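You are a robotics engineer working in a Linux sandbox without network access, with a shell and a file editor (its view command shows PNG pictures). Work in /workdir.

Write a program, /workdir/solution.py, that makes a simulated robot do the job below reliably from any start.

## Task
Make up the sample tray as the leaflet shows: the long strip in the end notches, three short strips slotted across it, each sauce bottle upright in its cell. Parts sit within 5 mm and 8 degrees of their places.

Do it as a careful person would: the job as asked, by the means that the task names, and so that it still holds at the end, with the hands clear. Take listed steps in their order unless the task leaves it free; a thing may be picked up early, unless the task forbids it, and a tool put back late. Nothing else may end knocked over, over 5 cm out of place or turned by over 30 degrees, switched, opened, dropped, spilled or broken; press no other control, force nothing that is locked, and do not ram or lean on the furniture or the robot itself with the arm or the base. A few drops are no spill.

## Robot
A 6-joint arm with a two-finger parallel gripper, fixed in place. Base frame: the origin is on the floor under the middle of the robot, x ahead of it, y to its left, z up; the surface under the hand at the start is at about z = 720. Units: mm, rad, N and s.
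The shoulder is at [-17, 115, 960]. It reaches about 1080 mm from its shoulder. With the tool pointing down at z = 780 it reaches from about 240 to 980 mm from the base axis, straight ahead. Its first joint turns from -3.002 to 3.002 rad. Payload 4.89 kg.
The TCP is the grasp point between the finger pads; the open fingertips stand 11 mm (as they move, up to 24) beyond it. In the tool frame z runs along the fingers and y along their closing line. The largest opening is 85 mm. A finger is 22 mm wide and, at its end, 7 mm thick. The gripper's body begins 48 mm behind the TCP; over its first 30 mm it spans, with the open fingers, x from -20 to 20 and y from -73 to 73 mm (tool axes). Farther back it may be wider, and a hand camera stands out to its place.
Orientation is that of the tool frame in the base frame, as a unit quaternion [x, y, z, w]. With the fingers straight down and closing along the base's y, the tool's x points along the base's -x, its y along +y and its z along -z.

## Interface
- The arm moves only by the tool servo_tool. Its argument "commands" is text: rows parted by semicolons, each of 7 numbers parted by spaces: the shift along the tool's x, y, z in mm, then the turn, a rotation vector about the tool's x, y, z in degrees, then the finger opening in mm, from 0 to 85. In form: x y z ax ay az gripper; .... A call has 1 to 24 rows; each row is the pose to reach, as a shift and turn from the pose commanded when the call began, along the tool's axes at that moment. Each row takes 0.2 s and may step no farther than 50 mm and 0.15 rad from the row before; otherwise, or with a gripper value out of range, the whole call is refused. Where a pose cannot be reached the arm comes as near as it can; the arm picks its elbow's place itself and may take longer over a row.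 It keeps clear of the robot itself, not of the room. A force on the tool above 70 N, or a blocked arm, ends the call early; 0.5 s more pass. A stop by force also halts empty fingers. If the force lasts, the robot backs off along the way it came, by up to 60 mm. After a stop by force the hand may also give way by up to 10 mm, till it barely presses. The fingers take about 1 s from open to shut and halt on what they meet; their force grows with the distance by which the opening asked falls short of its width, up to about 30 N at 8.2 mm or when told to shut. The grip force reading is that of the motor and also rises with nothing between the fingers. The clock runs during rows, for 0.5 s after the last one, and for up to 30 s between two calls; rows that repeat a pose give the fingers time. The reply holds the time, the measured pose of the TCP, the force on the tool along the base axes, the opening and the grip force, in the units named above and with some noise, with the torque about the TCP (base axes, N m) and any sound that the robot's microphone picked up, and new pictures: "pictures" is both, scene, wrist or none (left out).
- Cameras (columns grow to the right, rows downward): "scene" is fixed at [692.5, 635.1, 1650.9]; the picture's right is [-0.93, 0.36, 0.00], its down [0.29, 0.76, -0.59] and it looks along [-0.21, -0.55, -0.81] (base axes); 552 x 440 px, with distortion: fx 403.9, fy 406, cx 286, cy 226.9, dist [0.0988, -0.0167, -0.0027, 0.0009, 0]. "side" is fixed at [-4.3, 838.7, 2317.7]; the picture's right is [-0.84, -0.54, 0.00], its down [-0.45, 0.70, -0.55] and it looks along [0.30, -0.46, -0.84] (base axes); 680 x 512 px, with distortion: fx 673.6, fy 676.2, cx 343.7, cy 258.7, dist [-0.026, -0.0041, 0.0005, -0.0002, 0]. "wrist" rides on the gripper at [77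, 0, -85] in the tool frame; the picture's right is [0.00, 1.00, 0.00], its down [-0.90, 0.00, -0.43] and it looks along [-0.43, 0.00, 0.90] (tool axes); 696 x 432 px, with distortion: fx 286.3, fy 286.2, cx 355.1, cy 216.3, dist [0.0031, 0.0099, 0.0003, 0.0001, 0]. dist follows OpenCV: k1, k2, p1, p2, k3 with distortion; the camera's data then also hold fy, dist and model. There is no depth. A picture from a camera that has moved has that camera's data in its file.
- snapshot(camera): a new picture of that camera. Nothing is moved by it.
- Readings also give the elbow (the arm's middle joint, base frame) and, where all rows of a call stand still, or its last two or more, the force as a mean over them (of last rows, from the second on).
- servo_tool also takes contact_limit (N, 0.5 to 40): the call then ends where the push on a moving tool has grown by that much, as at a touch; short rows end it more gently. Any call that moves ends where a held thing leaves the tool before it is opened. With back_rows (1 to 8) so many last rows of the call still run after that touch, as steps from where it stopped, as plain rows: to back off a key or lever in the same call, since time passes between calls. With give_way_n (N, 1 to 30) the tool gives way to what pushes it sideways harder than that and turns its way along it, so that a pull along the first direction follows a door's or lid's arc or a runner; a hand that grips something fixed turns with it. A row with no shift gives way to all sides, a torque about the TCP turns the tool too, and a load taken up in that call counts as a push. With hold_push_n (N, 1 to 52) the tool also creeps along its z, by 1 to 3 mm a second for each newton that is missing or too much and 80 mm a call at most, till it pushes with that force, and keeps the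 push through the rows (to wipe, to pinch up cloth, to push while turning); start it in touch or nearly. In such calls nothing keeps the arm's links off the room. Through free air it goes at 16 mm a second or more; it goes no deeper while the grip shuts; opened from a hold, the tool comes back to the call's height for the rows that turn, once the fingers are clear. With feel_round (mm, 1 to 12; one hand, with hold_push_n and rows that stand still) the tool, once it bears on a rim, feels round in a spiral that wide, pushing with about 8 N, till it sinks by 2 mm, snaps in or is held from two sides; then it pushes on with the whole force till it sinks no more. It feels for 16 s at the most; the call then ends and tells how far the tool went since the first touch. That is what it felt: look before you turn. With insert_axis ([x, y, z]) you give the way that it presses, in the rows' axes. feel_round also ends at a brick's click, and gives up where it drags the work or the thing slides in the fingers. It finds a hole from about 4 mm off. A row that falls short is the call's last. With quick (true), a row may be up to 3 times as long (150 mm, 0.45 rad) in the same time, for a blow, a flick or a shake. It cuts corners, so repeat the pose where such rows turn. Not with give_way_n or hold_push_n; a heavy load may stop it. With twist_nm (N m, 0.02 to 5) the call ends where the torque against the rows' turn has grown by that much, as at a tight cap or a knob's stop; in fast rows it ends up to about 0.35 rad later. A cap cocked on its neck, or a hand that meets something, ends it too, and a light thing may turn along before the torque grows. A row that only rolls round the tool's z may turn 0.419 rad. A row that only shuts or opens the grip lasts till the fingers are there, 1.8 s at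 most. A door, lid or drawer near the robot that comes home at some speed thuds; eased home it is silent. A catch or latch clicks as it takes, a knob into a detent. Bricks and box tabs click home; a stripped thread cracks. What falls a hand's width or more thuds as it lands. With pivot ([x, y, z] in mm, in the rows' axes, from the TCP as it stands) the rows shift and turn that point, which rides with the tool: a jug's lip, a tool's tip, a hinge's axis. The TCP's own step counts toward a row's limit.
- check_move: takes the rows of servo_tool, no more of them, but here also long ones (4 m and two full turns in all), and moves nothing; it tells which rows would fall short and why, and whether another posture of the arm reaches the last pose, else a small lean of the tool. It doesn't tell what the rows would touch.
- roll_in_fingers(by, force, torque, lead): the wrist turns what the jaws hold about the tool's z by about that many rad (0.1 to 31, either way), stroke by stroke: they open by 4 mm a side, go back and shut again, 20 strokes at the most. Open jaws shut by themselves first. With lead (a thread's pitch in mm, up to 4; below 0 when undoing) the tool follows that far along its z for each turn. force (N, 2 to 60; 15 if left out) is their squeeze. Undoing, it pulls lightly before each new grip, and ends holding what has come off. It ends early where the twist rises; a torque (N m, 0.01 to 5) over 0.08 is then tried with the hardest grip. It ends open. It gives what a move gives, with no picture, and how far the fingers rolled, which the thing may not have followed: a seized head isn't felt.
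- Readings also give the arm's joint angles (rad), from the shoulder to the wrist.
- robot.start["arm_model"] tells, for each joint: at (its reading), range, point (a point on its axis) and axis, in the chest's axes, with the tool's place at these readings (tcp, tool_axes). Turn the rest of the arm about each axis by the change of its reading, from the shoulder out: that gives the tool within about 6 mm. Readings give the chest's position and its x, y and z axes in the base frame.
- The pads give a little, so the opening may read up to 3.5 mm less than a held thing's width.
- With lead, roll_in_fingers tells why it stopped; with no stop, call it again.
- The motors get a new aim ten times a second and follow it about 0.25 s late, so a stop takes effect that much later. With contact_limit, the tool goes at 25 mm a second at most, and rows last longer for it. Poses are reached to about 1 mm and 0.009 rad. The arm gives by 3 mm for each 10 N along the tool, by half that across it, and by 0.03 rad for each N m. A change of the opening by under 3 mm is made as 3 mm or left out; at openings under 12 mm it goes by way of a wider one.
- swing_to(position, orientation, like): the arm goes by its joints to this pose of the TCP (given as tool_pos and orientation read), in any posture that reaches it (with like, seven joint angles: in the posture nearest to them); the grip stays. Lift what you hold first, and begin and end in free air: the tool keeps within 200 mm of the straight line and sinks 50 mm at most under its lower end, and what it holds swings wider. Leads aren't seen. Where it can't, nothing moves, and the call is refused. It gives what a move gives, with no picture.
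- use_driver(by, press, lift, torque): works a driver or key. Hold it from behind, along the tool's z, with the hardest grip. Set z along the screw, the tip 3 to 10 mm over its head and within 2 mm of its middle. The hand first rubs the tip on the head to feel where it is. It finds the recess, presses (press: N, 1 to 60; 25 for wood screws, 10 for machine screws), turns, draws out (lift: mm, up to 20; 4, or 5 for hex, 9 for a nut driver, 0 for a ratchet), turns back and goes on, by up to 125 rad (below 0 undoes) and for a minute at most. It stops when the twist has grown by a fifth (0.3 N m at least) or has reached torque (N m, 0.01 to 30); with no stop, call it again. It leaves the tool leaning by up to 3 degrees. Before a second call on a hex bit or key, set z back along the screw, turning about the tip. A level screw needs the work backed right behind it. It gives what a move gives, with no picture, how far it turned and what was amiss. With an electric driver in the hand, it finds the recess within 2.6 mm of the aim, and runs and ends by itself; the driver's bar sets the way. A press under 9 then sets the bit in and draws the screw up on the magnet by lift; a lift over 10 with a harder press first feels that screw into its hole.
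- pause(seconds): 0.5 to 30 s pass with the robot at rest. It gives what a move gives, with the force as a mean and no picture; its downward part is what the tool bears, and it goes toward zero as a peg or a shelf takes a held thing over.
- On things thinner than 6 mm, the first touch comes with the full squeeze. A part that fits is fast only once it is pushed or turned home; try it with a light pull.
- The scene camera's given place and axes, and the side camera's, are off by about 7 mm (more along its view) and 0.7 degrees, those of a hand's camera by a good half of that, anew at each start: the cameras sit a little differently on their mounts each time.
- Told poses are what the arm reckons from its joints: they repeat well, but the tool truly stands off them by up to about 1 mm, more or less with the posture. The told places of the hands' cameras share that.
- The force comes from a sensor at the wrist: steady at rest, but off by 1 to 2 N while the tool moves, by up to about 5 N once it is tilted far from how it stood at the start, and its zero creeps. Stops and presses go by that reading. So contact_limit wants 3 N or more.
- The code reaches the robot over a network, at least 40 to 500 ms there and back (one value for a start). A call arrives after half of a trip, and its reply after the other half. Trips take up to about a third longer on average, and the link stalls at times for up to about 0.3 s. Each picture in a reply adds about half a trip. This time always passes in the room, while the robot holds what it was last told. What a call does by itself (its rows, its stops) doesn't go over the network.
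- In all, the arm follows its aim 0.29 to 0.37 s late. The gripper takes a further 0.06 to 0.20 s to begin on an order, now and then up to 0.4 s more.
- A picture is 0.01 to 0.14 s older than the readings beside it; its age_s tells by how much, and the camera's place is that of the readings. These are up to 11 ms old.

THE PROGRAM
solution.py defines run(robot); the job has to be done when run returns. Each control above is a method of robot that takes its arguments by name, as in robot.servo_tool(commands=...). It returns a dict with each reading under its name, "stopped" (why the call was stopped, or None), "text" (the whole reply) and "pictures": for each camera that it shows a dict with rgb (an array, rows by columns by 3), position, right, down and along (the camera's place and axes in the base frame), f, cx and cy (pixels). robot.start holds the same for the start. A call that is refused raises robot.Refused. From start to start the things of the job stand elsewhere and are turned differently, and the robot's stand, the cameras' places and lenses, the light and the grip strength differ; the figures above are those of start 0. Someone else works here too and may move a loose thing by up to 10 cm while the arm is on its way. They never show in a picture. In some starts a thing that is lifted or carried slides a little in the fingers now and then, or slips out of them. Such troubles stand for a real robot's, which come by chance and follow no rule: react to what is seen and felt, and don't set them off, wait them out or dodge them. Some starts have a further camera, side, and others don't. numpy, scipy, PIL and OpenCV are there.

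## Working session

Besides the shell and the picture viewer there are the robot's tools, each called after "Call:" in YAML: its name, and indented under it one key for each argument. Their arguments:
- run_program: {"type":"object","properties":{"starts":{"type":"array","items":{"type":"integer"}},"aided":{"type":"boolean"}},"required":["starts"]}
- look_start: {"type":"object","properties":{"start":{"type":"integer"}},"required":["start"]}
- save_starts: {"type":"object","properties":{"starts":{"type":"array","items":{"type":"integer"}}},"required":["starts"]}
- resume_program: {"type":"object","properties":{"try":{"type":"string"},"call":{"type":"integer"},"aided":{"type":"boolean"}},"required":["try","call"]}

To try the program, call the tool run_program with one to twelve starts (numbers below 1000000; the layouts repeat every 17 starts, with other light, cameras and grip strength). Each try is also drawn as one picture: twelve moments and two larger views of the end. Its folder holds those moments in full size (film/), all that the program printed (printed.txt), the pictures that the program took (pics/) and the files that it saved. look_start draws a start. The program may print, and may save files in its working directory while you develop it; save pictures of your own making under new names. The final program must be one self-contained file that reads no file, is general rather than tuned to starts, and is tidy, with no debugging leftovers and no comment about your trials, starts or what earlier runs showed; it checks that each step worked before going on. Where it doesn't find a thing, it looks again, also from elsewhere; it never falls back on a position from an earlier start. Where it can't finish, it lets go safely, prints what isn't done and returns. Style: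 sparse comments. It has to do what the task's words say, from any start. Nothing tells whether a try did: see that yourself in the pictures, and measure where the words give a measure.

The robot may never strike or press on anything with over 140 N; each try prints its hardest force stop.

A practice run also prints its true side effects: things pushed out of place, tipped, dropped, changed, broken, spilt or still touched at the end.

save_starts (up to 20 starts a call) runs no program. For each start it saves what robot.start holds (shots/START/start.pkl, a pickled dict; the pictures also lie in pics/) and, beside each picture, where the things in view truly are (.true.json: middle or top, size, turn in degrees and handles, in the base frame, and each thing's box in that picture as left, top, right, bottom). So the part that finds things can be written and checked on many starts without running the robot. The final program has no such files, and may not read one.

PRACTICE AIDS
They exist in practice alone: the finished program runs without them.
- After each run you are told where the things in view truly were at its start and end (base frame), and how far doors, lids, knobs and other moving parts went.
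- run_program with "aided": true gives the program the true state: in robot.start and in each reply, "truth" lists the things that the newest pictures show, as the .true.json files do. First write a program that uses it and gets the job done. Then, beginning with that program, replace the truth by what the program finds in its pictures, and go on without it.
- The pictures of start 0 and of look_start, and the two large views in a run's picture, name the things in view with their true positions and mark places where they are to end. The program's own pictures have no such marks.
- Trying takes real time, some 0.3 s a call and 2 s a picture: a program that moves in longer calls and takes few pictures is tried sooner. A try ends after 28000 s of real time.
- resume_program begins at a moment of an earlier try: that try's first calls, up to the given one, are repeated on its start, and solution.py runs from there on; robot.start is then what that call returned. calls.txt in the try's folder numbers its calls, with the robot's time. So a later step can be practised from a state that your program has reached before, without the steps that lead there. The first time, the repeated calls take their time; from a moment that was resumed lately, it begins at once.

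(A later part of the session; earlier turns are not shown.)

```bash
cd /workdir && cat src/a_geom.py src/b_view.py
```

```text
"""Make up the sample tray: the long strip, three short strips, then eight sauce bottles."""
from collections import Counter
from contextlib import suppress
from functools import cache, cached_property
from itertools import product

import cv2
import numpy as np
from scipy.fft import fft2, ifft2, next_fast_len
from scipy.ndimage import gaussian_filter1d
from scipy.sparse.csgraph import dijkstra
from scipy.spatial.transform import Rotation

X, Y, UP = np.eye(3)
DOWN = np.diag([-1.0, 1.0, -1.0])

BOARD_SIZE, BOARD_THICK, TABLE_EDGE = (300, 840), 12, -175
TRAY_SIZE, TRAY_HIGH, TRAY_FLOOR = (97, 191), 42, 4
STRIP_HIGH, STRIP_THICK, PITCH = 58, 3, 47
BODY_R, CAP_R, BOTTLE_HIGH = 20.3, 12.8, 124
# The leaflet's rows, back row first, each from left to right.
ROWS = (("red", "yellow", "green", "white"), ("white", "green", "yellow", "red"))


# ---------------------------------------------------------------- geometry

def turn(axis, degrees):
    return Rotation.from_rotvec(np.asarray(axis, float) * np.radians(degrees)).as_matrix()


def pose(p=(0, 0, 0), R=np.eye(3)):
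    T = np.eye(4)
    T[:3, :3], T[:3, 3] = R, p
    return T


def twist(x):
    """A pose from three shifts (mm) and a rotation vector (degrees)."""
    return pose(x[:3], cv2.Rodrigues(np.radians(x[3:6]))[0])


def untwist(T):
    return np.r_[T[:3, 3], Rotation.from_matrix(T[:3, :3]).as_rotvec(degrees=True)]


def inverse(T):
    return pose(-T[:3, :3].T @ T[:3, 3], T[:3, :3].T)


def apply(T, points):
    return np.asarray(points, float) @ T[:3, :3].T + T[:3, 3]


def shifted(T, by):
    return pose(T[:3, 3] + by, T[:3, :3])


def unit(v):
    return v / np.maximum(np.linalg.norm(v, axis=-1, keepdims=True), 1e-9)


def apart(A, B):
    return np.linalg.norm(A[:3, 3] - B[:3, 3])


def angle(a, b):
    return np.degrees(np.arccos(np.clip(unit(a) @ unit(b), -1, 1)))


def swing(a, b):
    """The least rotation that takes the direction a to b."""
    return turn(unit(np.cross(a, b)), angle(a, b))


def heading(v):
    return np.degrees(np.arctan2(v[1], v[0]))


def ramp(v, zero, one):
    return np.clip((v - zero) / (one - zero), 0, 1)


def rectangle(wide, long):
    return np.array([[-1, -1], [1, -1], [1, 1], [-1, 1]]) * [wide / 2, long / 2]


def corners(xs, ys, zs):
    return np.array([[x, y, z] for x in xs for y in ys for z in zs], float)


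def tip_length(gap):
    """How far the fingertips stand beyond the TCP."""
    return 24 - 13 * (min(max(gap, 0), 85) / 85) ** 2.2


# ---------------------------------------------------------------- pictures

def steepness(image):
    return cv2.GaussianBlur(np.hypot(cv2.Sobel(image, -1, 1, 0), cv2.Sobel(image, -1, 0, 1)) / 8, (0, 0), 1.2)


class Camera:
    """What is learnt about the wrist camera: its true seat, and how it shows the board's wood."""

    def __init__(self):
        self.seat = np.eye(4)
        self.wood = np.array([5.1, 0.14, 0.3])


class View:
    def __init__(self, picture, camera, tool=None, gap=0, held=None):
        self.rgb = picture["rgb"].astype(np.float32)
        axes = np.array([picture["right"], picture["down"], picture["along"]], float).T
        self.told = pose(picture["position"], Rotation.from_matrix(axes).as_matrix())
        self.focal = np.array([picture["f"], picture.get("fy", picture["f"])])
        self.centre = np.array([picture["cx"], picture["cy"]])
        self.dist = picture.get("dist", np.zeros(5))
        self.camera, self.tool, self.gap, self.held = camera, tool, gap, held
        self.likeness = {}
        self.depth = np.full(self.rgb.shape[:2], 1e4, np.float32)

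    @property
    def pose(self):
        return self.told @ self.camera.seat

    def project(self, points, where=None):
        q = apply(inverse(self.pose if where is None else where), points)
        x, y = np.moveaxis(q[..., :2] / np.maximum(q[..., 2:], 1e-3), -1, 0)
        k1, k2, p1, p2, k3 = self.dist
        r = np.minimum(x * x + y * y, 2.5)
        g = 1 + r * (k1 + r * (k2 + r * k3))
        bent = [x * g + 2 * p1 * x * y + p2 * (r + 2 * x * x), y * g + p1 * (r + 2 * y * y) + 2 * p2 * x * y]
        return np.clip(np.stack(bent, -1) * self.focal + self.centre, -3000, 3000)

    @staticmethod
    def sample(image, pixels):
        pixels = np.asarray(pixels, np.float32)
        rows = pixels.reshape(-1, pixels.shape[-2], 2)
        return cv2.remap(image, rows, None, cv2.INTER_LINEAR).reshape(pixels.shape[:-1] + image.shape[2:])

    @cached_property
    def clear(self):
        """1 where the picture is not covered by the hand."""
        mask = np.ones(self.rgb.shape[:2], np.uint8)
        if self.tool is not None:
            g, tip = self.gap / 2, tip_length(self.gap)
            pad = corners((-11, 11), (g, g + 8), (tip - 38, tip))
            finger = corners((-14, 14), (g + 1, g + 16), (tip - 50, tip - 22))
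            knuckle = np.vstack([corners((-14, 14), (g + 2, g + 26), (tip - 52, tip - 42)),
                                 corners((-17, 17), (10, 66), (-62,))])
            palm = corners((-20, 20), (0, 40), (-62, -56))
            for part in (pad, finger, knuckle, palm):
                for side in (1, -1):
                    pixels = self.project(apply(self.tool, part * [1, side, 1])).astype(np.int32)
                    cv2.fillConvexPoly(mask, cv2.convexHull(pixels), 0)
        mask[[0, -1]] = mask[:, [0, -1]] = 0
        return cv2.erode(mask, np.ones((7, 7), np.uint8)).astype(np.float32)

    def cover(self, points):
        """Notes that known things have their surfaces at these points."""
        depth = np.full_like(self.depth, 1e4)
        u, v = np.clip(self.project(points).round().astype(int), 0, np.array(depth.shape[::-1]) - 1).T
        np.minimum.at(depth, (v, u), np.linalg.norm(points - self.pose[:3, 3], axis=1))
        self.depth = cv2.erode(depth, np.ones((7, 7), np.uint8))

    def sees(self, points, pixels):
        in_front = np.linalg.norm(points - self.pose[:3, 3], axis=-1) < self.sample(self.depth, pixels) + 9
        return self.sample(self.clear, pixels) * in_front

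    @cached_property
    def tones(self):
        """Logarithms of brightness, red over green, and green over blue."""
        r, g, b = cv2.split(np.log(cv2.GaussianBlur(self.rgb, (0, 0), 0.7) + 8))
        return np.dstack([(r + g + b) / 3, r - g, g - b])

    @cached_property
    def grain(self):
        """The structure tensor (xx, xy, yy) of the tones, scaled to nearly 1 on edges and 0 on plain faces."""
        crisp = self.tones - 0.8 * cv2.GaussianBlur(self.tones, (0, 0), 4)
        dx, dy = (cv2.Sobel(crisp, -1, *order) / 8 for order in ((1, 0), (0, 1)))
        tensor = np.dstack([(dx * dx).sum(2), (dx * dy).sum(2), (dy * dy).sum(2)])
        return cv2.GaussianBlur(tensor / (tensor[..., :1] + tensor[..., 2:] + 0.016 ** 2), (0, 0), 1.5)

    def like(self, stuff):
        """How much each pixel looks like that stuff, from 0 to 1."""
        if stuff not in self.likeness:
            light, red, yellow = cv2.split((self.tones - self.camera.wood).astype(np.float32))
            warm = red + yellow
            brown = ramp(warm, -0.22, -0.1) * ramp(abs(red), 0.4, 0.25) * ramp(yellow, 0.55, 0.4)
            grey = ramp(warm, -0.06, -0.24) * ramp(red, -0.4, -0.28)
            self.likeness[stuff] = {
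                "wood": lambda: brown * ramp(light, -0.7, -0.3),
                "card": lambda: brown * ramp(light, -0.15, -0.4),
                "brown": lambda: brown,
                "cut": lambda: ramp(steepness(light), 0.015, 0.06) * cv2.dilate(self.like("card"), None),
                "tray": lambda: np.maximum(grey, ramp(light, -0.6, -0.9)),
                "white": lambda: grey * ramp(light, -0.7, -0.45),
                "red": lambda: ramp(red, 0.3, 0.55),
                "green": lambda: ramp(red, -0.27, -0.47),
                "yellow": lambda: ramp(yellow, 0.35, 0.6) * ramp(abs(red), 0.4, 0.25),
            }[stuff]()
        return self.likeness[stuff]
```

```bash
cd /workdir && cat src/c_shapes.py
```

```text
# ---------------------------------------------------------------- shapes

class Prism:
    """A polygon in x and y, drawn out along z."""

    def __init__(self, polygon, low, high, stuff, tones, step):
        self.polygon, self.low, self.high = np.array(polygon, float), low, high
        self.stuff, self.tones = stuff, np.array(tones)
        points, tangents = [], []
        for a, b in zip(self.polygon, np.roll(self.polygon, -1, 0)):
            n = int(np.linalg.norm(b - a) / step + 0.3)
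            points += [a + (b - a) * (k + 0.5) / n for k in range(n)]
            tangents += [unit(b - a)] * n
        self.points, self.tangents = (np.pad(v, ((0, 0), (0, 1))) for v in (points, tangents))

    def outline(self, eye):
        """Points on the silhouette seen from eye, and its outward normals there."""
        out = np.cross(self.tangents, UP)
        side_seen = ((eye - self.points) * out).sum(1) > 0
        points, normals = [], []
        for z, sign in ((self.low, -1), (self.high, 1)):
            on = side_seen != ((eye[2] - z) * sign > 0)
            p = self.points[on] + z * UP
            n = unit(np.cross(p - eye, self.tangents[on]))
            points.append(p)
            normals.append(n * np.sign((n * (out[on] + sign * UP)).sum(1))[:, None])
        return np.vstack(points), np.vstack(normals)

    def distance(self, points):
        x, y = abs(self.polygon).max(0)
        q = abs(points - (self.low + self.high) / 2 * UP) - [x, y, (self.high - self.low) / 2]
        return np.linalg.norm(np.maximum(q, 0), axis=-1) + np.minimum(q.max(-1), 0)


class Tray(Prism):
    def distance(self, points):
        hollow = np.minimum((self.polygon.max(0) - 2 - abs(points[..., :2])).min(-1), points[..., 2] - TRAY_FLOOR)
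        return np.maximum(super().distance(points), hollow)


class Bottle:
    """The origin is the middle of its foot, and z runs to the nozzle."""
    PARTS = (((17.3, 0), (BODY_R, 4), (BODY_R, 74), (11, 85)), ((CAP_R, 86), (CAP_R, 100)), ((6, 100), (1.9, BOTTLE_HIGH)))
    RADII, HEIGHTS = np.vstack(PARTS).T
    SIDE = np.c_[np.r_[HEIGHTS, HEIGHTS[::-1]] - BOTTLE_HIGH / 2, np.r_[RADII, -RADII[::-1]]]
    tones = np.array([0.7, 1, 1])

    def __init__(self, colour):
        self.stuff = colour

    def outline(self, eye):
        points, normals = [], []
        bearing, away = np.arctan2(eye[1], eye[0]), max(np.hypot(*eye[:2]), 1e-6)

        def radial(phi):
            return np.stack([np.cos(phi), np.sin(phi), 0 * phi], -1)

        for part in map(np.array, self.PARTS):
            faces = np.vstack([[0, -1], unit(np.diff(part, axis=0))[:, ::-1] * [1, -1], [0, 1]])
            for a, b, (nr, nz) in zip(part, part[1:], faces[1:]):
                n = int(np.linalg.norm(b - a) / 4)
                r, z = (a + (b - a) * (np.arange(n)[:, None] + 0.5) / n).T
                c = (nr * r + nz * (z - eye[2])) / (nr * away)
                r, z, c = r[abs(c) < 1], z[abs(c) < 1], c[abs(c) < 1]
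                for sign in (1, -1):
                    out = radial(bearing + sign * np.arccos(c))
                    points.append(out * r[:, None] + z[:, None] * UP)
                    normals.append(out * nr + nz * UP)
            for (r, z), below, above in zip(part, faces, faces[1:]):
                out = radial(np.linspace(0, 2 * np.pi, int(r * 1.5) + 6, endpoint=False))
                p = out * r + z * UP
                n1, n2 = (out * nr + nz * UP for nr, nz in (below, above))
                on = ((eye - p) * n1).sum(1) * ((eye - p) * n2).sum(1) < 0
                n = unit(np.cross(p - eye, np.cross(UP, out)))
                points.append(p[on])
                normals.append((n * np.sign((n * (n1 + n2)).sum(1))[:, None])[on])
        points, normals = np.vstack(points), np.vstack(normals)
        rays = (points + 2 * normals)[:, None] + np.arange(-120, 121, 4)[:, None] * unit(points - eye)[:, None]
        free = (self.distance(rays) > 0).all(1)
        return points[free], normals[free]

    def distance(self, points):
        z = points[..., 2]
        side = np.hypot(points[..., 0], points[..., 1]) - np.interp(z, self.HEIGHTS, self.RADII)
        end = np.maximum(-z, z - BOTTLE_HIGH)
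        return np.where(end > 0, np.hypot(end, np.maximum(side, 0)), side)


def strip_shape(half_outline):
    """The origin is the strip's middle; x runs along it and y to its top edge."""
    half = np.array(half_outline, float) - [0, STRIP_HIGH / 2]
    shape = Prism(np.vstack([half, half[::-1] * [-1, 1]]), -STRIP_THICK / 2, STRIP_THICK / 2, "card", (1, 0.7, 0.7), 4)
    shape.length = 2 * half[:, 0].max()
    x, y, _ = shape.points.T
    sides = np.array([x < 9 - shape.length / 2, x > shape.length / 2 - 9, y < -28.9, y > 28.9])
    sides = np.vstack([sides, ~sides.any(0)])
    shape.sides = sides / sides.sum(1)[:, None]
    face = corners(np.linspace(-1, 1, int(shape.length / 10)) * (shape.length / 2 - 12), np.linspace(-20, 20, 4), [0])
    shape.face = face[np.linalg.norm(face[:, None] - shape.points, axis=2).min(1) > 6]
    return shape


BOARD = Prism(rectangle(*BOARD_SIZE), -BOARD_THICK, 0, "wood", (1, 1, 1), 15)
TRAY = Tray(rectangle(*TRAY_SIZE), 0, TRAY_HIGH, "tray", (0, 2.5, 2.5), 5)
LONG = strip_shape([(91.5, 0), (91.5, 20), (99.5, 20), (99.5, 58), (49, 58), (49, 29), (45, 29), (45, 58), (2, 58), (2, 29)])
SHORT = strip_shape([(2, 29), (2, 0), (44.5, 0), (44.5, 58)])
BOTTLES = {colour: Bottle(colour) for colour in ROWS[0]}
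ON_EDGE, ON_SIDE = turn(X, 90), turn(Y, 90)
UNSEEN = 0.4


@cache
def skin(shape):
    points = np.mgrid[-100:101:4, -100:101:4, 0:125:4].reshape(3, -1).T
    return points[abs(shape.distance(points)) <= 2]


class Thing:
    def __init__(self, shape, T, support=1.0):
        self.shape, self.pose, self.support = shape, T, support

    @property
    def is_bottle(self):
        return isinstance(self.shape, Bottle)

    @property
    def name(self):
        return f"{self.shape.stuff} bottle" if self.is_bottle else "long strip" if self.shape is LONG else "short strip"

    @property
    def top(self):
        return self.pose[:3, 2 if self.is_bottle else 1]

    @property
    def upright(self):
        return self.top[2] > 0.97

    @property
    def middle(self):
        return apply(self.pose, self.is_bottle * BOTTLE_HIGH / 2 * UP)

    def moved(self, T):
        return Thing(self.shape, T @ self.pose, self.support)

    def distance(self, points):
        return self.shape.distance(apply(inverse(self.pose), points))

    def skin(self):
        return apply(self.pose, skin(self.shape))

    def spheres(self):
        if self.is_bottle:
            heights = np.array([20, 34, 48, 62, 92, 108, 122])
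            return np.c_[apply(self.pose, np.outer(heights, UP)), np.interp(heights, Bottle.HEIGHTS, Bottle.RADII)]
        half = self.shape.length / 2 - 1
        points = corners(np.linspace(-half, half, int(half / 7)), np.linspace(-28, 28, 5), [0])
        return np.c_[apply(self.pose, points), np.ones(len(points))]

    def overlaps(self, other):
        if self.is_bottle or other.is_bottle:
            bottle, rest = (self, other) if self.is_bottle else (other, self)
            spheres = bottle.spheres()
            return (rest.distance(spheres[:, :3]) - spheres[:, 3]).min() < -9
        return np.mean(other.distance(self.spheres()[:, :3]) < 6) > 0.3


# ---------------------------------------------------------------- finding things

def in_sight(points, eye, things):
    rays = points[:, None] + np.arange(3, 170, 3)[:, None] * unit(eye - points)[:, None]
    free = np.ones(len(points), bool)
    for thing in things:
        free &= (thing.distance(rays) > 0.6).all(1)
    return free


def edges(view, shape, T, reach, among=()):
    """Looks for the shape's outline within reach (mm) of where the pose T puts it."""
    eye = view.pose[:3, 3]
    points, normals = shape.outline(apply(inverse(T), eye))
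    points, normals = apply(T, points), normals @ T[:3, :3].T
    seen = view.sample(view.clear, view.project(np.vstack([points, eye])))[:-1] > 0.9
    if view.held and view.held.shape is not shape:
        among = [*among, view.held]
    seen[seen] = in_sight((points + 1.5 * normals)[seen], eye, among) & in_sight((points - normals)[seen], eye, among)
    points, normals = points[seen], normals[seen]
    if not len(points):
        return points, normals, *np.zeros((3, 0))
    at = view.project(points)
    pixel = 1 / np.linalg.norm(view.project(points + normals) - at, axis=1)
    span = np.maximum(reach / pixel, 2)
    steps = np.arange(-np.ceil(span.max()) - 4, np.ceil(span.max()) + 4.1, 0.5)
    across = unit(view.project(points + normals) - at)
    line = at[:, None] + steps[:, None] * across[:, None]
    along = across[:, None, ::-1] * [1, -1]
    rgb = np.mean([view.sample(view.rgb, line + k * along) for k in (-1.5, -0.5, 0.5, 1.5)], 0)
    change = gaussian_filter1d(rgb, 2, axis=1, order=1) @ [[1 / 3, 1, 0], [1 / 3, -1, 1], [1 / 3, 0, -1]]
    slope = 2 * np.linalg.norm(change * shape.tones, axis=2)
    like = view.sample(view.like(shape.stuff), line)
    score = np.sqrt(slope / (rgb.mean(2) + 20)) * (0.15 + np.roll(like, 4, 1)) * (1 - 0.7 * np.roll(like, -5, 1))
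    score *= (slope >= np.roll(slope, 1, 1)) & (slope >= np.roll(slope, -1, 1)) & (abs(steps) <= span[:, None])
    score *= view.sample(view.clear, line) * (1 - 0.4 * (steps / span[:, None]) ** 2)
    i, k = np.arange(len(points)), np.clip(score.argmax(1), 1, len(steps) - 2)
    a, b, c = slope[i, k - 1], slope[i, k], slope[i, k + 1]
    offset = steps[k] + 0.25 * np.clip((a - c) / np.minimum(a - 2 * b + c, -1e-9), -1, 1)
    return points, normals, offset * pixel, pixel, ramp(score[i, k], 0.05, 0.15)


def fit(views, shape, T, freedom, reaches=(8, 4, 2, 1.5), among=(), about=None, calibrate=False):
    """Moves the pose T till the outline lies on the pictures' edges.

    freedom says how far it may shift (mm) and turn (degrees) in the frame about (else on the base's axes).
    Returns the pose and the share of the visible outline that the pictures bear out.
    """
    about = pose(T[:3, 3]) if about is None else about
    axes = about[:3, :3]
    camera = views[0].camera
    prior = 1 / np.r_[np.maximum(freedom, 1e-4), (4, 4, 4, 0.4, 0.4, 0.4) if calibrate else [1e-4] * 6, 0.5] ** 2
    x = np.zeros(13)
    support = 0
    for reach in reaches:
        rows, found = [], [edges(view, shape, T, reach, among) for view in views]
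        for view, (p, n, _, pixel, _) in zip(views, found):
            V = view.pose
            rows.append(np.c_[n @ axes, np.radians(np.cross(p - about[:3, 3], n)) @ axes,
                              -n @ V[:3, :3], -np.radians(np.cross(p - V[:3, 3], n)) @ V[:3, :3], pixel])
        J = np.vstack(rows)
        offset, pixel, strength = (np.concatenate([f[k] for f in found]) for k in (2, 3, 4))
        if strength.sum() < 8:
            return T, 0
        noise, step = 0.5 * pixel + 0.2, np.r_[np.zeros(12), x[12]]
        x[12] = 0
        for slack in (1, 1, 0.5, 0.5, 0.25, 0.25, 0.15, 0.15):
            miss = offset - J @ step
            weight = strength / noise ** 2 / (1 + (miss / np.maximum(slack * reach, 1.5 * noise)) ** 2) ** 2
            step = np.linalg.solve(J.T * weight @ J + np.diag(prior), J.T * weight @ offset - prior * x)
        x += step
        T = about @ twist(step) @ inverse(about) @ T
        about = about @ pose(step[:3])
        if calibrate:
            camera.seat = camera.seat @ twist(step[6:])
        support = np.sum(strength * (abs(offset - J @ step) < 2 * noise)) / max(len(offset), 20)
    return T, support


def search(views, stuff, frame, area, slices, yaws=(0,), count=1, cell=2.5, rim=6, spacing=(22, 22)):
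    """Where in the frame's area the pictures agree on a body of that stuff with these level slices."""
    xs, ys = (np.arange(low, high, cell) for low, high in area)
    grid = np.stack(np.meshgrid(xs, ys, [0]), -1)[:, :, 0]
    maps = []
    for z, _ in slices:
        total, seen = 0, 0
        for view in views:
            pixels = view.project(apply(frame, grid + z * UP))
            clear = view.sample(view.clear, pixels)
            total, seen = total + clear * view.sample(view.like(stuff), pixels), seen + clear
        maps.append((total / np.maximum(seen, 1)) ** 2)
    scores = np.zeros((len(yaws), len(ys), len(xs)), np.float32)
    for score, yaw in zip(scores, yaws):
        for image, (_, polygon) in zip(maps, slices):
            half = int((np.linalg.norm(polygon, axis=1).max() + rim) / cell) + 2
            inside = np.zeros((2 * half + 1,) * 2, np.uint8)
            cv2.fillPoly(inside, [np.round((polygon @ turn(UP, yaw)[:2, :2].T / cell + half) * 16).astype(np.int32)], 1, shift=4)
            out = cv2.distanceTransform(1 - inside, cv2.DIST_L2, 3) * cell
            ring = (out > cell) & (out <= rim + cell)
            kernel = inside / inside.sum() - ring / ring.sum()
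            score += cv2.filter2D(image, -1, kernel.astype(np.float32), borderType=cv2.BORDER_CONSTANT) / len(slices)
    best = scores.max(0)
    results = []
    for _ in range(count):
        j, i = np.unravel_index(best.argmax(), best.shape)
        if best[j, i] < 0.15:
            break
        yaw = yaws[scores[:, j, i].argmax()]
        results.append((frame @ pose((xs[i], ys[j], 0), turn(UP, yaw)), best[j, i]))
        best[(abs((grid - grid[j, i]) @ turn(UP, yaw))[..., :2] < spacing).all(2)] = 0
    return results


@cache
def stencils(shape, half=110, cell=2.5):
    """A grid in a plane, the part of it that is searched, and the spectra of the strip's outline and face at many turns."""
    size = next_fast_len(int((2 * half + shape.length) / cell) + 8)
    xs = cell * (np.arange(size) - size // 2)
    grid = np.stack(np.meshgrid(xs, xs, [0]), -1)[:, :, 0]
    turns = [turn(UP, yaw) for yaw in range(0, 360, 5 if shape is LONG else 10)]
    kernels = np.zeros((2, len(turns), size, size), np.complex64)
    for R, outline, face in zip(turns, *kernels):
        directions = (shape.tangents @ R.T @ [1, 1j, 0]) ** 2
        for kernel, points, values in ((outline, shape.points, -directions.conj()), (face, shape.face, 0.5)):
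            i, j, _ = np.round(-points @ R.T / cell).astype(int).T
            np.add.at(kernel, (j, i), values / len(points))
    return grid, (abs(grid) <= half).all(2), turns, fft2(kernels)


def search_planes(views, shape, planes):
    """Poses in these planes at which the strip's outline meets edges in the pictures, the best first."""
    grid, inside, turns, kernels = stencils(shape)
    results = []
    for plane in planes:
        points = apply(plane, grid)
        lines, plain, seen = np.zeros((3, *inside.shape), np.complex64)
        for view in views:
            if unit(view.pose[:3, 3] - plane[:3, 3]) @ plane[:3, 2] < 0.25:
                continue
            pixels = view.project(points)
            weight = view.sees(points, pixels) * facing(view.pose[:3, 3] - points, plane[:3, 2])
            (uy, vy), (ux, vx) = (np.moveaxis(np.gradient(pixels, axis=a), -1, 0) for a in (0, 1))
            xx, xy, yy = np.moveaxis(view.sample(view.grain, pixels), -1, 0)
            u, v = ux + 1j * uy, vx + 1j * vy
            trace = xx * abs(u) ** 2 + 2 * xy * (u * v.conj()).real + yy * abs(v) ** 2
            lines += weight * (xx + yy) * (xx * u * u + 2 * xy * u * v + yy * v * v) / (trace + 1e-9)
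            plain += weight * (view.sample(view.like("brown"), pixels) - 1 - xx - yy)
            seen += weight
        plain -= UNSEEN / 2 * ramp(seen.real, 0.5, 0)
        maps = fft2(np.array([lines, plain]) / np.maximum(seen.real, 0.5))
        scores = ifft2(maps[0] * kernels[0] + maps[1] * kernels[1]).real
        best = np.where(inside, scores.max(0), -1)
        for _ in range(4):
            j, i = np.unravel_index(best.argmax(), best.shape)
            if best[j, i] > 0:
                results.append((plane @ pose(grid[j, i], turns[scores[:, j, i].argmax()]), best[j, i]))
            best[np.linalg.norm(grid - grid[j, i], axis=2) < 40] = -1
    return [T for T, _ in sorted(results, key=lambda r: -r[1])]


def facing(sight, normal):
    """How much a look along sight tells about a flat face."""
    return np.minimum(abs((sight * normal).sum(-1)) * 450 / (sight ** 2).sum(-1), 1) ** 3


def match(views, shape, poses):
    """How well the pictures show the strip at each pose: an edge along every side, and a plain brown face."""
    n = len(shape.points)
    points = np.vstack([shape.points, shape.points + shape.tangents, shape.face]) @ poses[:, :3, :3].transpose(0, 2, 1) + poses[:, None, :3, 3]
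    total, seen = 0, 0
    for view in views:
        pixels = view.project(points)
        dx, dy = np.moveaxis(unit(pixels[:, n:2 * n] - pixels[:, :n]), -1, 0)
        pixels = pixels[:, n:]
        xx, xy, yy = np.moveaxis(view.sample(view.grain, pixels), -1, 0)
        lines = (xx - yy)[:, :n] * (dy * dy - dx * dx) - 4 * xy[:, :n] * dx * dy
        plain = (view.sample(view.like("brown"), pixels) - 1 - xx - yy)[:, n:]
        weight = view.sees(points[:, n:], pixels) * facing(view.pose[:3, 3] - poses[:, :3, 3], poses[:, :3, 2])[:, None]
        total, seen = total + weight * np.c_[lines, plain], seen + weight
    values = total / np.maximum(seen, 0.5)
    sides = values[:, :n] @ shape.sides.T
    return 0.65 * sides.mean(1) + 0.35 * sides.min(1) + 0.5 * (values - UNSEEN * ramp(seen, 0.5, 0))[:, n:].mean(1)


def climb(views, shape, T, spread, rounds=12):
    """Improves a strip's pose by random steps in its own frame. Returns the pose and its match."""
    chance, spread = np.random.default_rng(0), np.array(spread, float)
    for _ in range(rounds):
        steps = chance.normal(size=(60, 6)) * spread
        best = steps[np.argsort(-match(views, shape, np.array([T @ twist(step) for step in steps])))[:8]]
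        T, spread = T @ twist(best.mean(0)), 0.5 * spread + 0.4 * best.std(0)
    return T, match(views, shape, T[None])[0]


def tumbled(views, shape, middle, count=5):
    """Poses of a bottle near that point, lying any way, at which its colour fills its outline."""
    chance = np.random.default_rng(0)
    axes = unit(chance.normal(size=(6000, 3)))
    feet = middle + chance.uniform(-35, 35, axes.shape) - BOTTLE_HIGH / 2 * axes
    heights = np.array([8, 25, 42, 59, 74, 93, 108])[:, None]
    spine, score = feet[:, None] + heights * axes[:, None], 0
    for view in views:
        side = unit(np.cross(spine - view.pose[:3, 3], axes[:, None])) * np.interp(heights, Bottle.HEIGHTS, Bottle.RADII)
        for out, weight in ((0, 0.4), (0.7, 0.3), (-0.7, 0.3), (1.5, -0.25), (-1.5, -0.25)):
            score += weight * view.sample(view.like(shape.stuff), view.project(spine + out * side)).mean(1)
    return [pose(feet[k], swing(UP, axes[k])) for k in np.argsort(-score)[:count]]


def circle(r):
    return r * np.array([[np.cos(a), np.sin(a)] for a in np.arange(16) * np.pi / 8])
```

```bash
cd /workdir && cat src/d_arm.py
```

```text
# ---------------------------------------------------------------- the arm

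class Setback(Exception):
    """A step did not work; the job looks again and retries."""


def hand_spheres(gap):
    """The hand and its camera as spheres (x, y, z, radius) in the tool frame."""
    g, tip = gap / 2, tip_length(gap)
    finger = [[x, g + 3.5, tip - z, 3.5] for x in (-8, 0, 8) for z in (3.5, 11, 19, 27, 35)]
    finger += [[x, g + 9.5, tip - z, 3.5] for x in (-5, 5) for z in (10, 18)]
    finger += [[x, g + 10, tip - z, 7] for x in (-7, 7) for z in (28, 38, 48)] + [[0, g / 2 + 36, -58, 17]]
    body = [[0, 0, -z, 40] for z in (88, 125, 165, 205)] + [[77, 0, -95, 24], [45, 0, -115, 24]]
    return np.vstack([finger, np.array(finger) * [1, -1, 1, 1], body])


class Arm:
    def __init__(self, robot):
        self.robot, self.camera, self.opening = robot, Camera(), 85
        self.held = None
        self.read(robot.start)
        self.aim = self.tool
        model = robot.start["arm_model"]
        points, axes = np.array(model["point"]), np.array(model["axis"])
        self.shoulder = points[0] + robot.start["chest position"]
        self.offset = (points[5] - points[0]) @ axes[1]
        self.upper, self.fore = (np.linalg.norm(np.cross(points[b] - points[a], axes[1])) for a, b in ((1, 3), (3, 4)))
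        self.most_pitch = np.degrees(model["range"][4][1])
        self.wrist_length = abs((points[6] - points[5]) @ axes[5])
        self.hand_length = abs((model["tcp"] - points[5]) @ axes[6])

    def read(self, reply):
        self.reply, self.gap = reply, reply["finger_gap"]
        self.tool = pose(reply["tool_pos"], Rotation.from_quat(reply["orientation"]).as_matrix())

    def posture(self, T):
        """The middles of the three wrist joints and the last joint's angle, with the tool at T."""
        wrist = T[:3, 3] - self.hand_length * T[:3, 2]
        out = wrist - self.shoulder
        across = turn(UP, heading(out) - np.degrees(np.arcsin(min(self.offset / np.hypot(*out[:2]), 1)))) @ Y
        back = unit(np.cross(across, T[:3, 2]))
        middle = wrist + self.wrist_length * back
        return np.array([wrist, middle, middle - self.offset * across]), heading(back @ T[:3, :2])

    def spheres(self, T, gap):
        hand = hand_spheres(gap)
        return np.vstack([np.c_[self.posture(T)[0], [72] * 3], np.c_[apply(T, hand[:, :3]), hand[:, 3]]])

    def reaches(self, T):
        joints, roll = self.posture(T)
        stretch, back, across = joints[2] - self.shoulder, joints[1] - joints[0], unit(joints[1] - joints[2])
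        length, out = np.linalg.norm(stretch), np.cross(across, UP)
        if not 260 < length < self.upper + self.fore - 6 or abs(roll) > 165 or abs(across @ T[:3, 2]) > 0.92:
            return False
        bend = np.degrees(np.arccos((self.fore ** 2 + length ** 2 - self.upper ** 2) / (2 * self.fore * length)))
        return angle(stretch, UP) + bend + heading((-back @ out, -back[2])) < self.most_pitch - 3

    def way(self, A, B, step, swing_step):
        """Poses from A to B in even steps (mm, degrees), turning the way round that the last joint allows."""
        axis, tilt = unit(np.cross(A[:3, 2], B[:3, 2])), angle(A[:3, 2], B[:3, 2])
        start, swung, end = (self.posture(T)[1] for T in (A, pose(B[:3, 3], turn(axis, tilt) @ A[:3, :3]), B))
        spin = (swung - start + 180) % 360 - 180 + start - end
        shares = np.linspace(0, 1, int(max(apart(A, B) / step, np.hypot(tilt, spin) / swing_step)) + 2)
        return [pose(A[:3, 3] + s * (B - A)[:3, 3], turn(axis, s * tilt) @ A[:3, :3] @ turn(UP, s * spin)) for s in shares]

    def send(self, poses, **options):
        rows = [(*untwist(inverse(self.aim) @ T), self.opening) for T in poses]
        self.read(self.robot.servo_tool(commands="; ".join(" ".join(f"{v:.3f}" for v in row) for row in rows), **options))
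        self.aim = poses[-1]

    def move(self, goal=None, opening=None, step=40, touch=None, push=None, look=False):
        """Goes straight to the goal. With touch (N) it ends at a contact and says so; with push (N) it keeps one."""
        self.opening = self.opening if opening is None else opening
        options = {"contact_limit": touch} if touch else {"hold_push_n": push} if push else {}
        poses = self.way(self.aim, self.aim if goal is None else goal, step, min(7, step / 4))[1:]
        while poses:
            start, batch, poses = self.aim, poses[:24], poses[24:]
            if look and not poses:
                options["pictures"] = "wrist"
            self.send(batch, **options)
            stopped = self.reply["stopped"] or ""
            if "row's line" in stopped:
                way = untwist(inverse(start) @ self.aim)
                self.aim = start @ twist(way * (apply(inverse(start), self.tool[:3, 3]) @ way[:3] / max(way[:3] @ way[:3], 1e-6)))
                return True
            if not stopped and np.linalg.norm(self.reply["force"]) > 25:
                self.send([start, *batch][-2::-1])
                raise Setback("the hand has run into something")
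            if push:
                self.aim = self.tool
            if stopped or "out of reach" in self.reply["text"] or apart(self.aim, self.tool) > 8:
                self.aim = self.tool
                raise Setback(stopped or "the hand did not get there")
        return False

    def shift(self, by, **options):
        return self.move(shifted(self.aim, by), **options)

    def holds(self):
        lost = "left the tool" in (self.reply.get("stopped") or "") or self.reply["grip_force"] < 1.5
        return self.held is not None and not lost and self.gap > (3 if self.held.is_bottle else 1.2)

    def bulk(self, T):
        """Hand and load as spheres round the TCP, on the base's axes."""
        spheres = np.vstack([hand_spheres(min(self.gap, 60))] + ([self.held.spheres()] if self.held else []))
        return np.c_[spheres[:, :3] @ T[:3, :3].T, spheres[:, 3]]

    def depth(self, T):
        """How far hand and load reach below the TCP."""
        return (self.bulk(T) @ [0, 0, -1, 1]).max()

    def lifted(self, T, level):
        """The pose raised to that level, and drawn in where the arm would not reach so far."""
        T = shifted(T, max(level - T[2, 3], 0) * UP)
        inward = unit((self.shoulder - T[:3, 3]) * [1, 1, 0])
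        return next(filter(self.reaches, (shifted(T, by * inward) for by in range(0, 80, 10))), T)

    def travel(self, goal, height, opening=None, touch=None, look=False):
        """Goes to the goal, crossing with the hand and its load above that height."""
        step = 28 if self.held else 45
        level = height + max(self.depth(self.aim), self.depth(goal))
        if self.aim[2, 3] < level - 2:
            self.move(self.lifted(self.aim, level), step=step)
        over = self.lifted(goal, level)
        if apart(over, goal) > 2 or touch:
            self.move(over, opening, step)
        if self.move(goal, opening, step, touch, look=look):
            raise Setback("the hand has met something on its way down")
        return self.view() if look else None

    def view(self):
        if "wrist" not in (self.reply.get("pictures") or {}):
            self.move(look=True)
        return View(self.reply["pictures"]["wrist"], self.camera, self.tool, self.gap, self.held and self.held.moved(self.tool))
```

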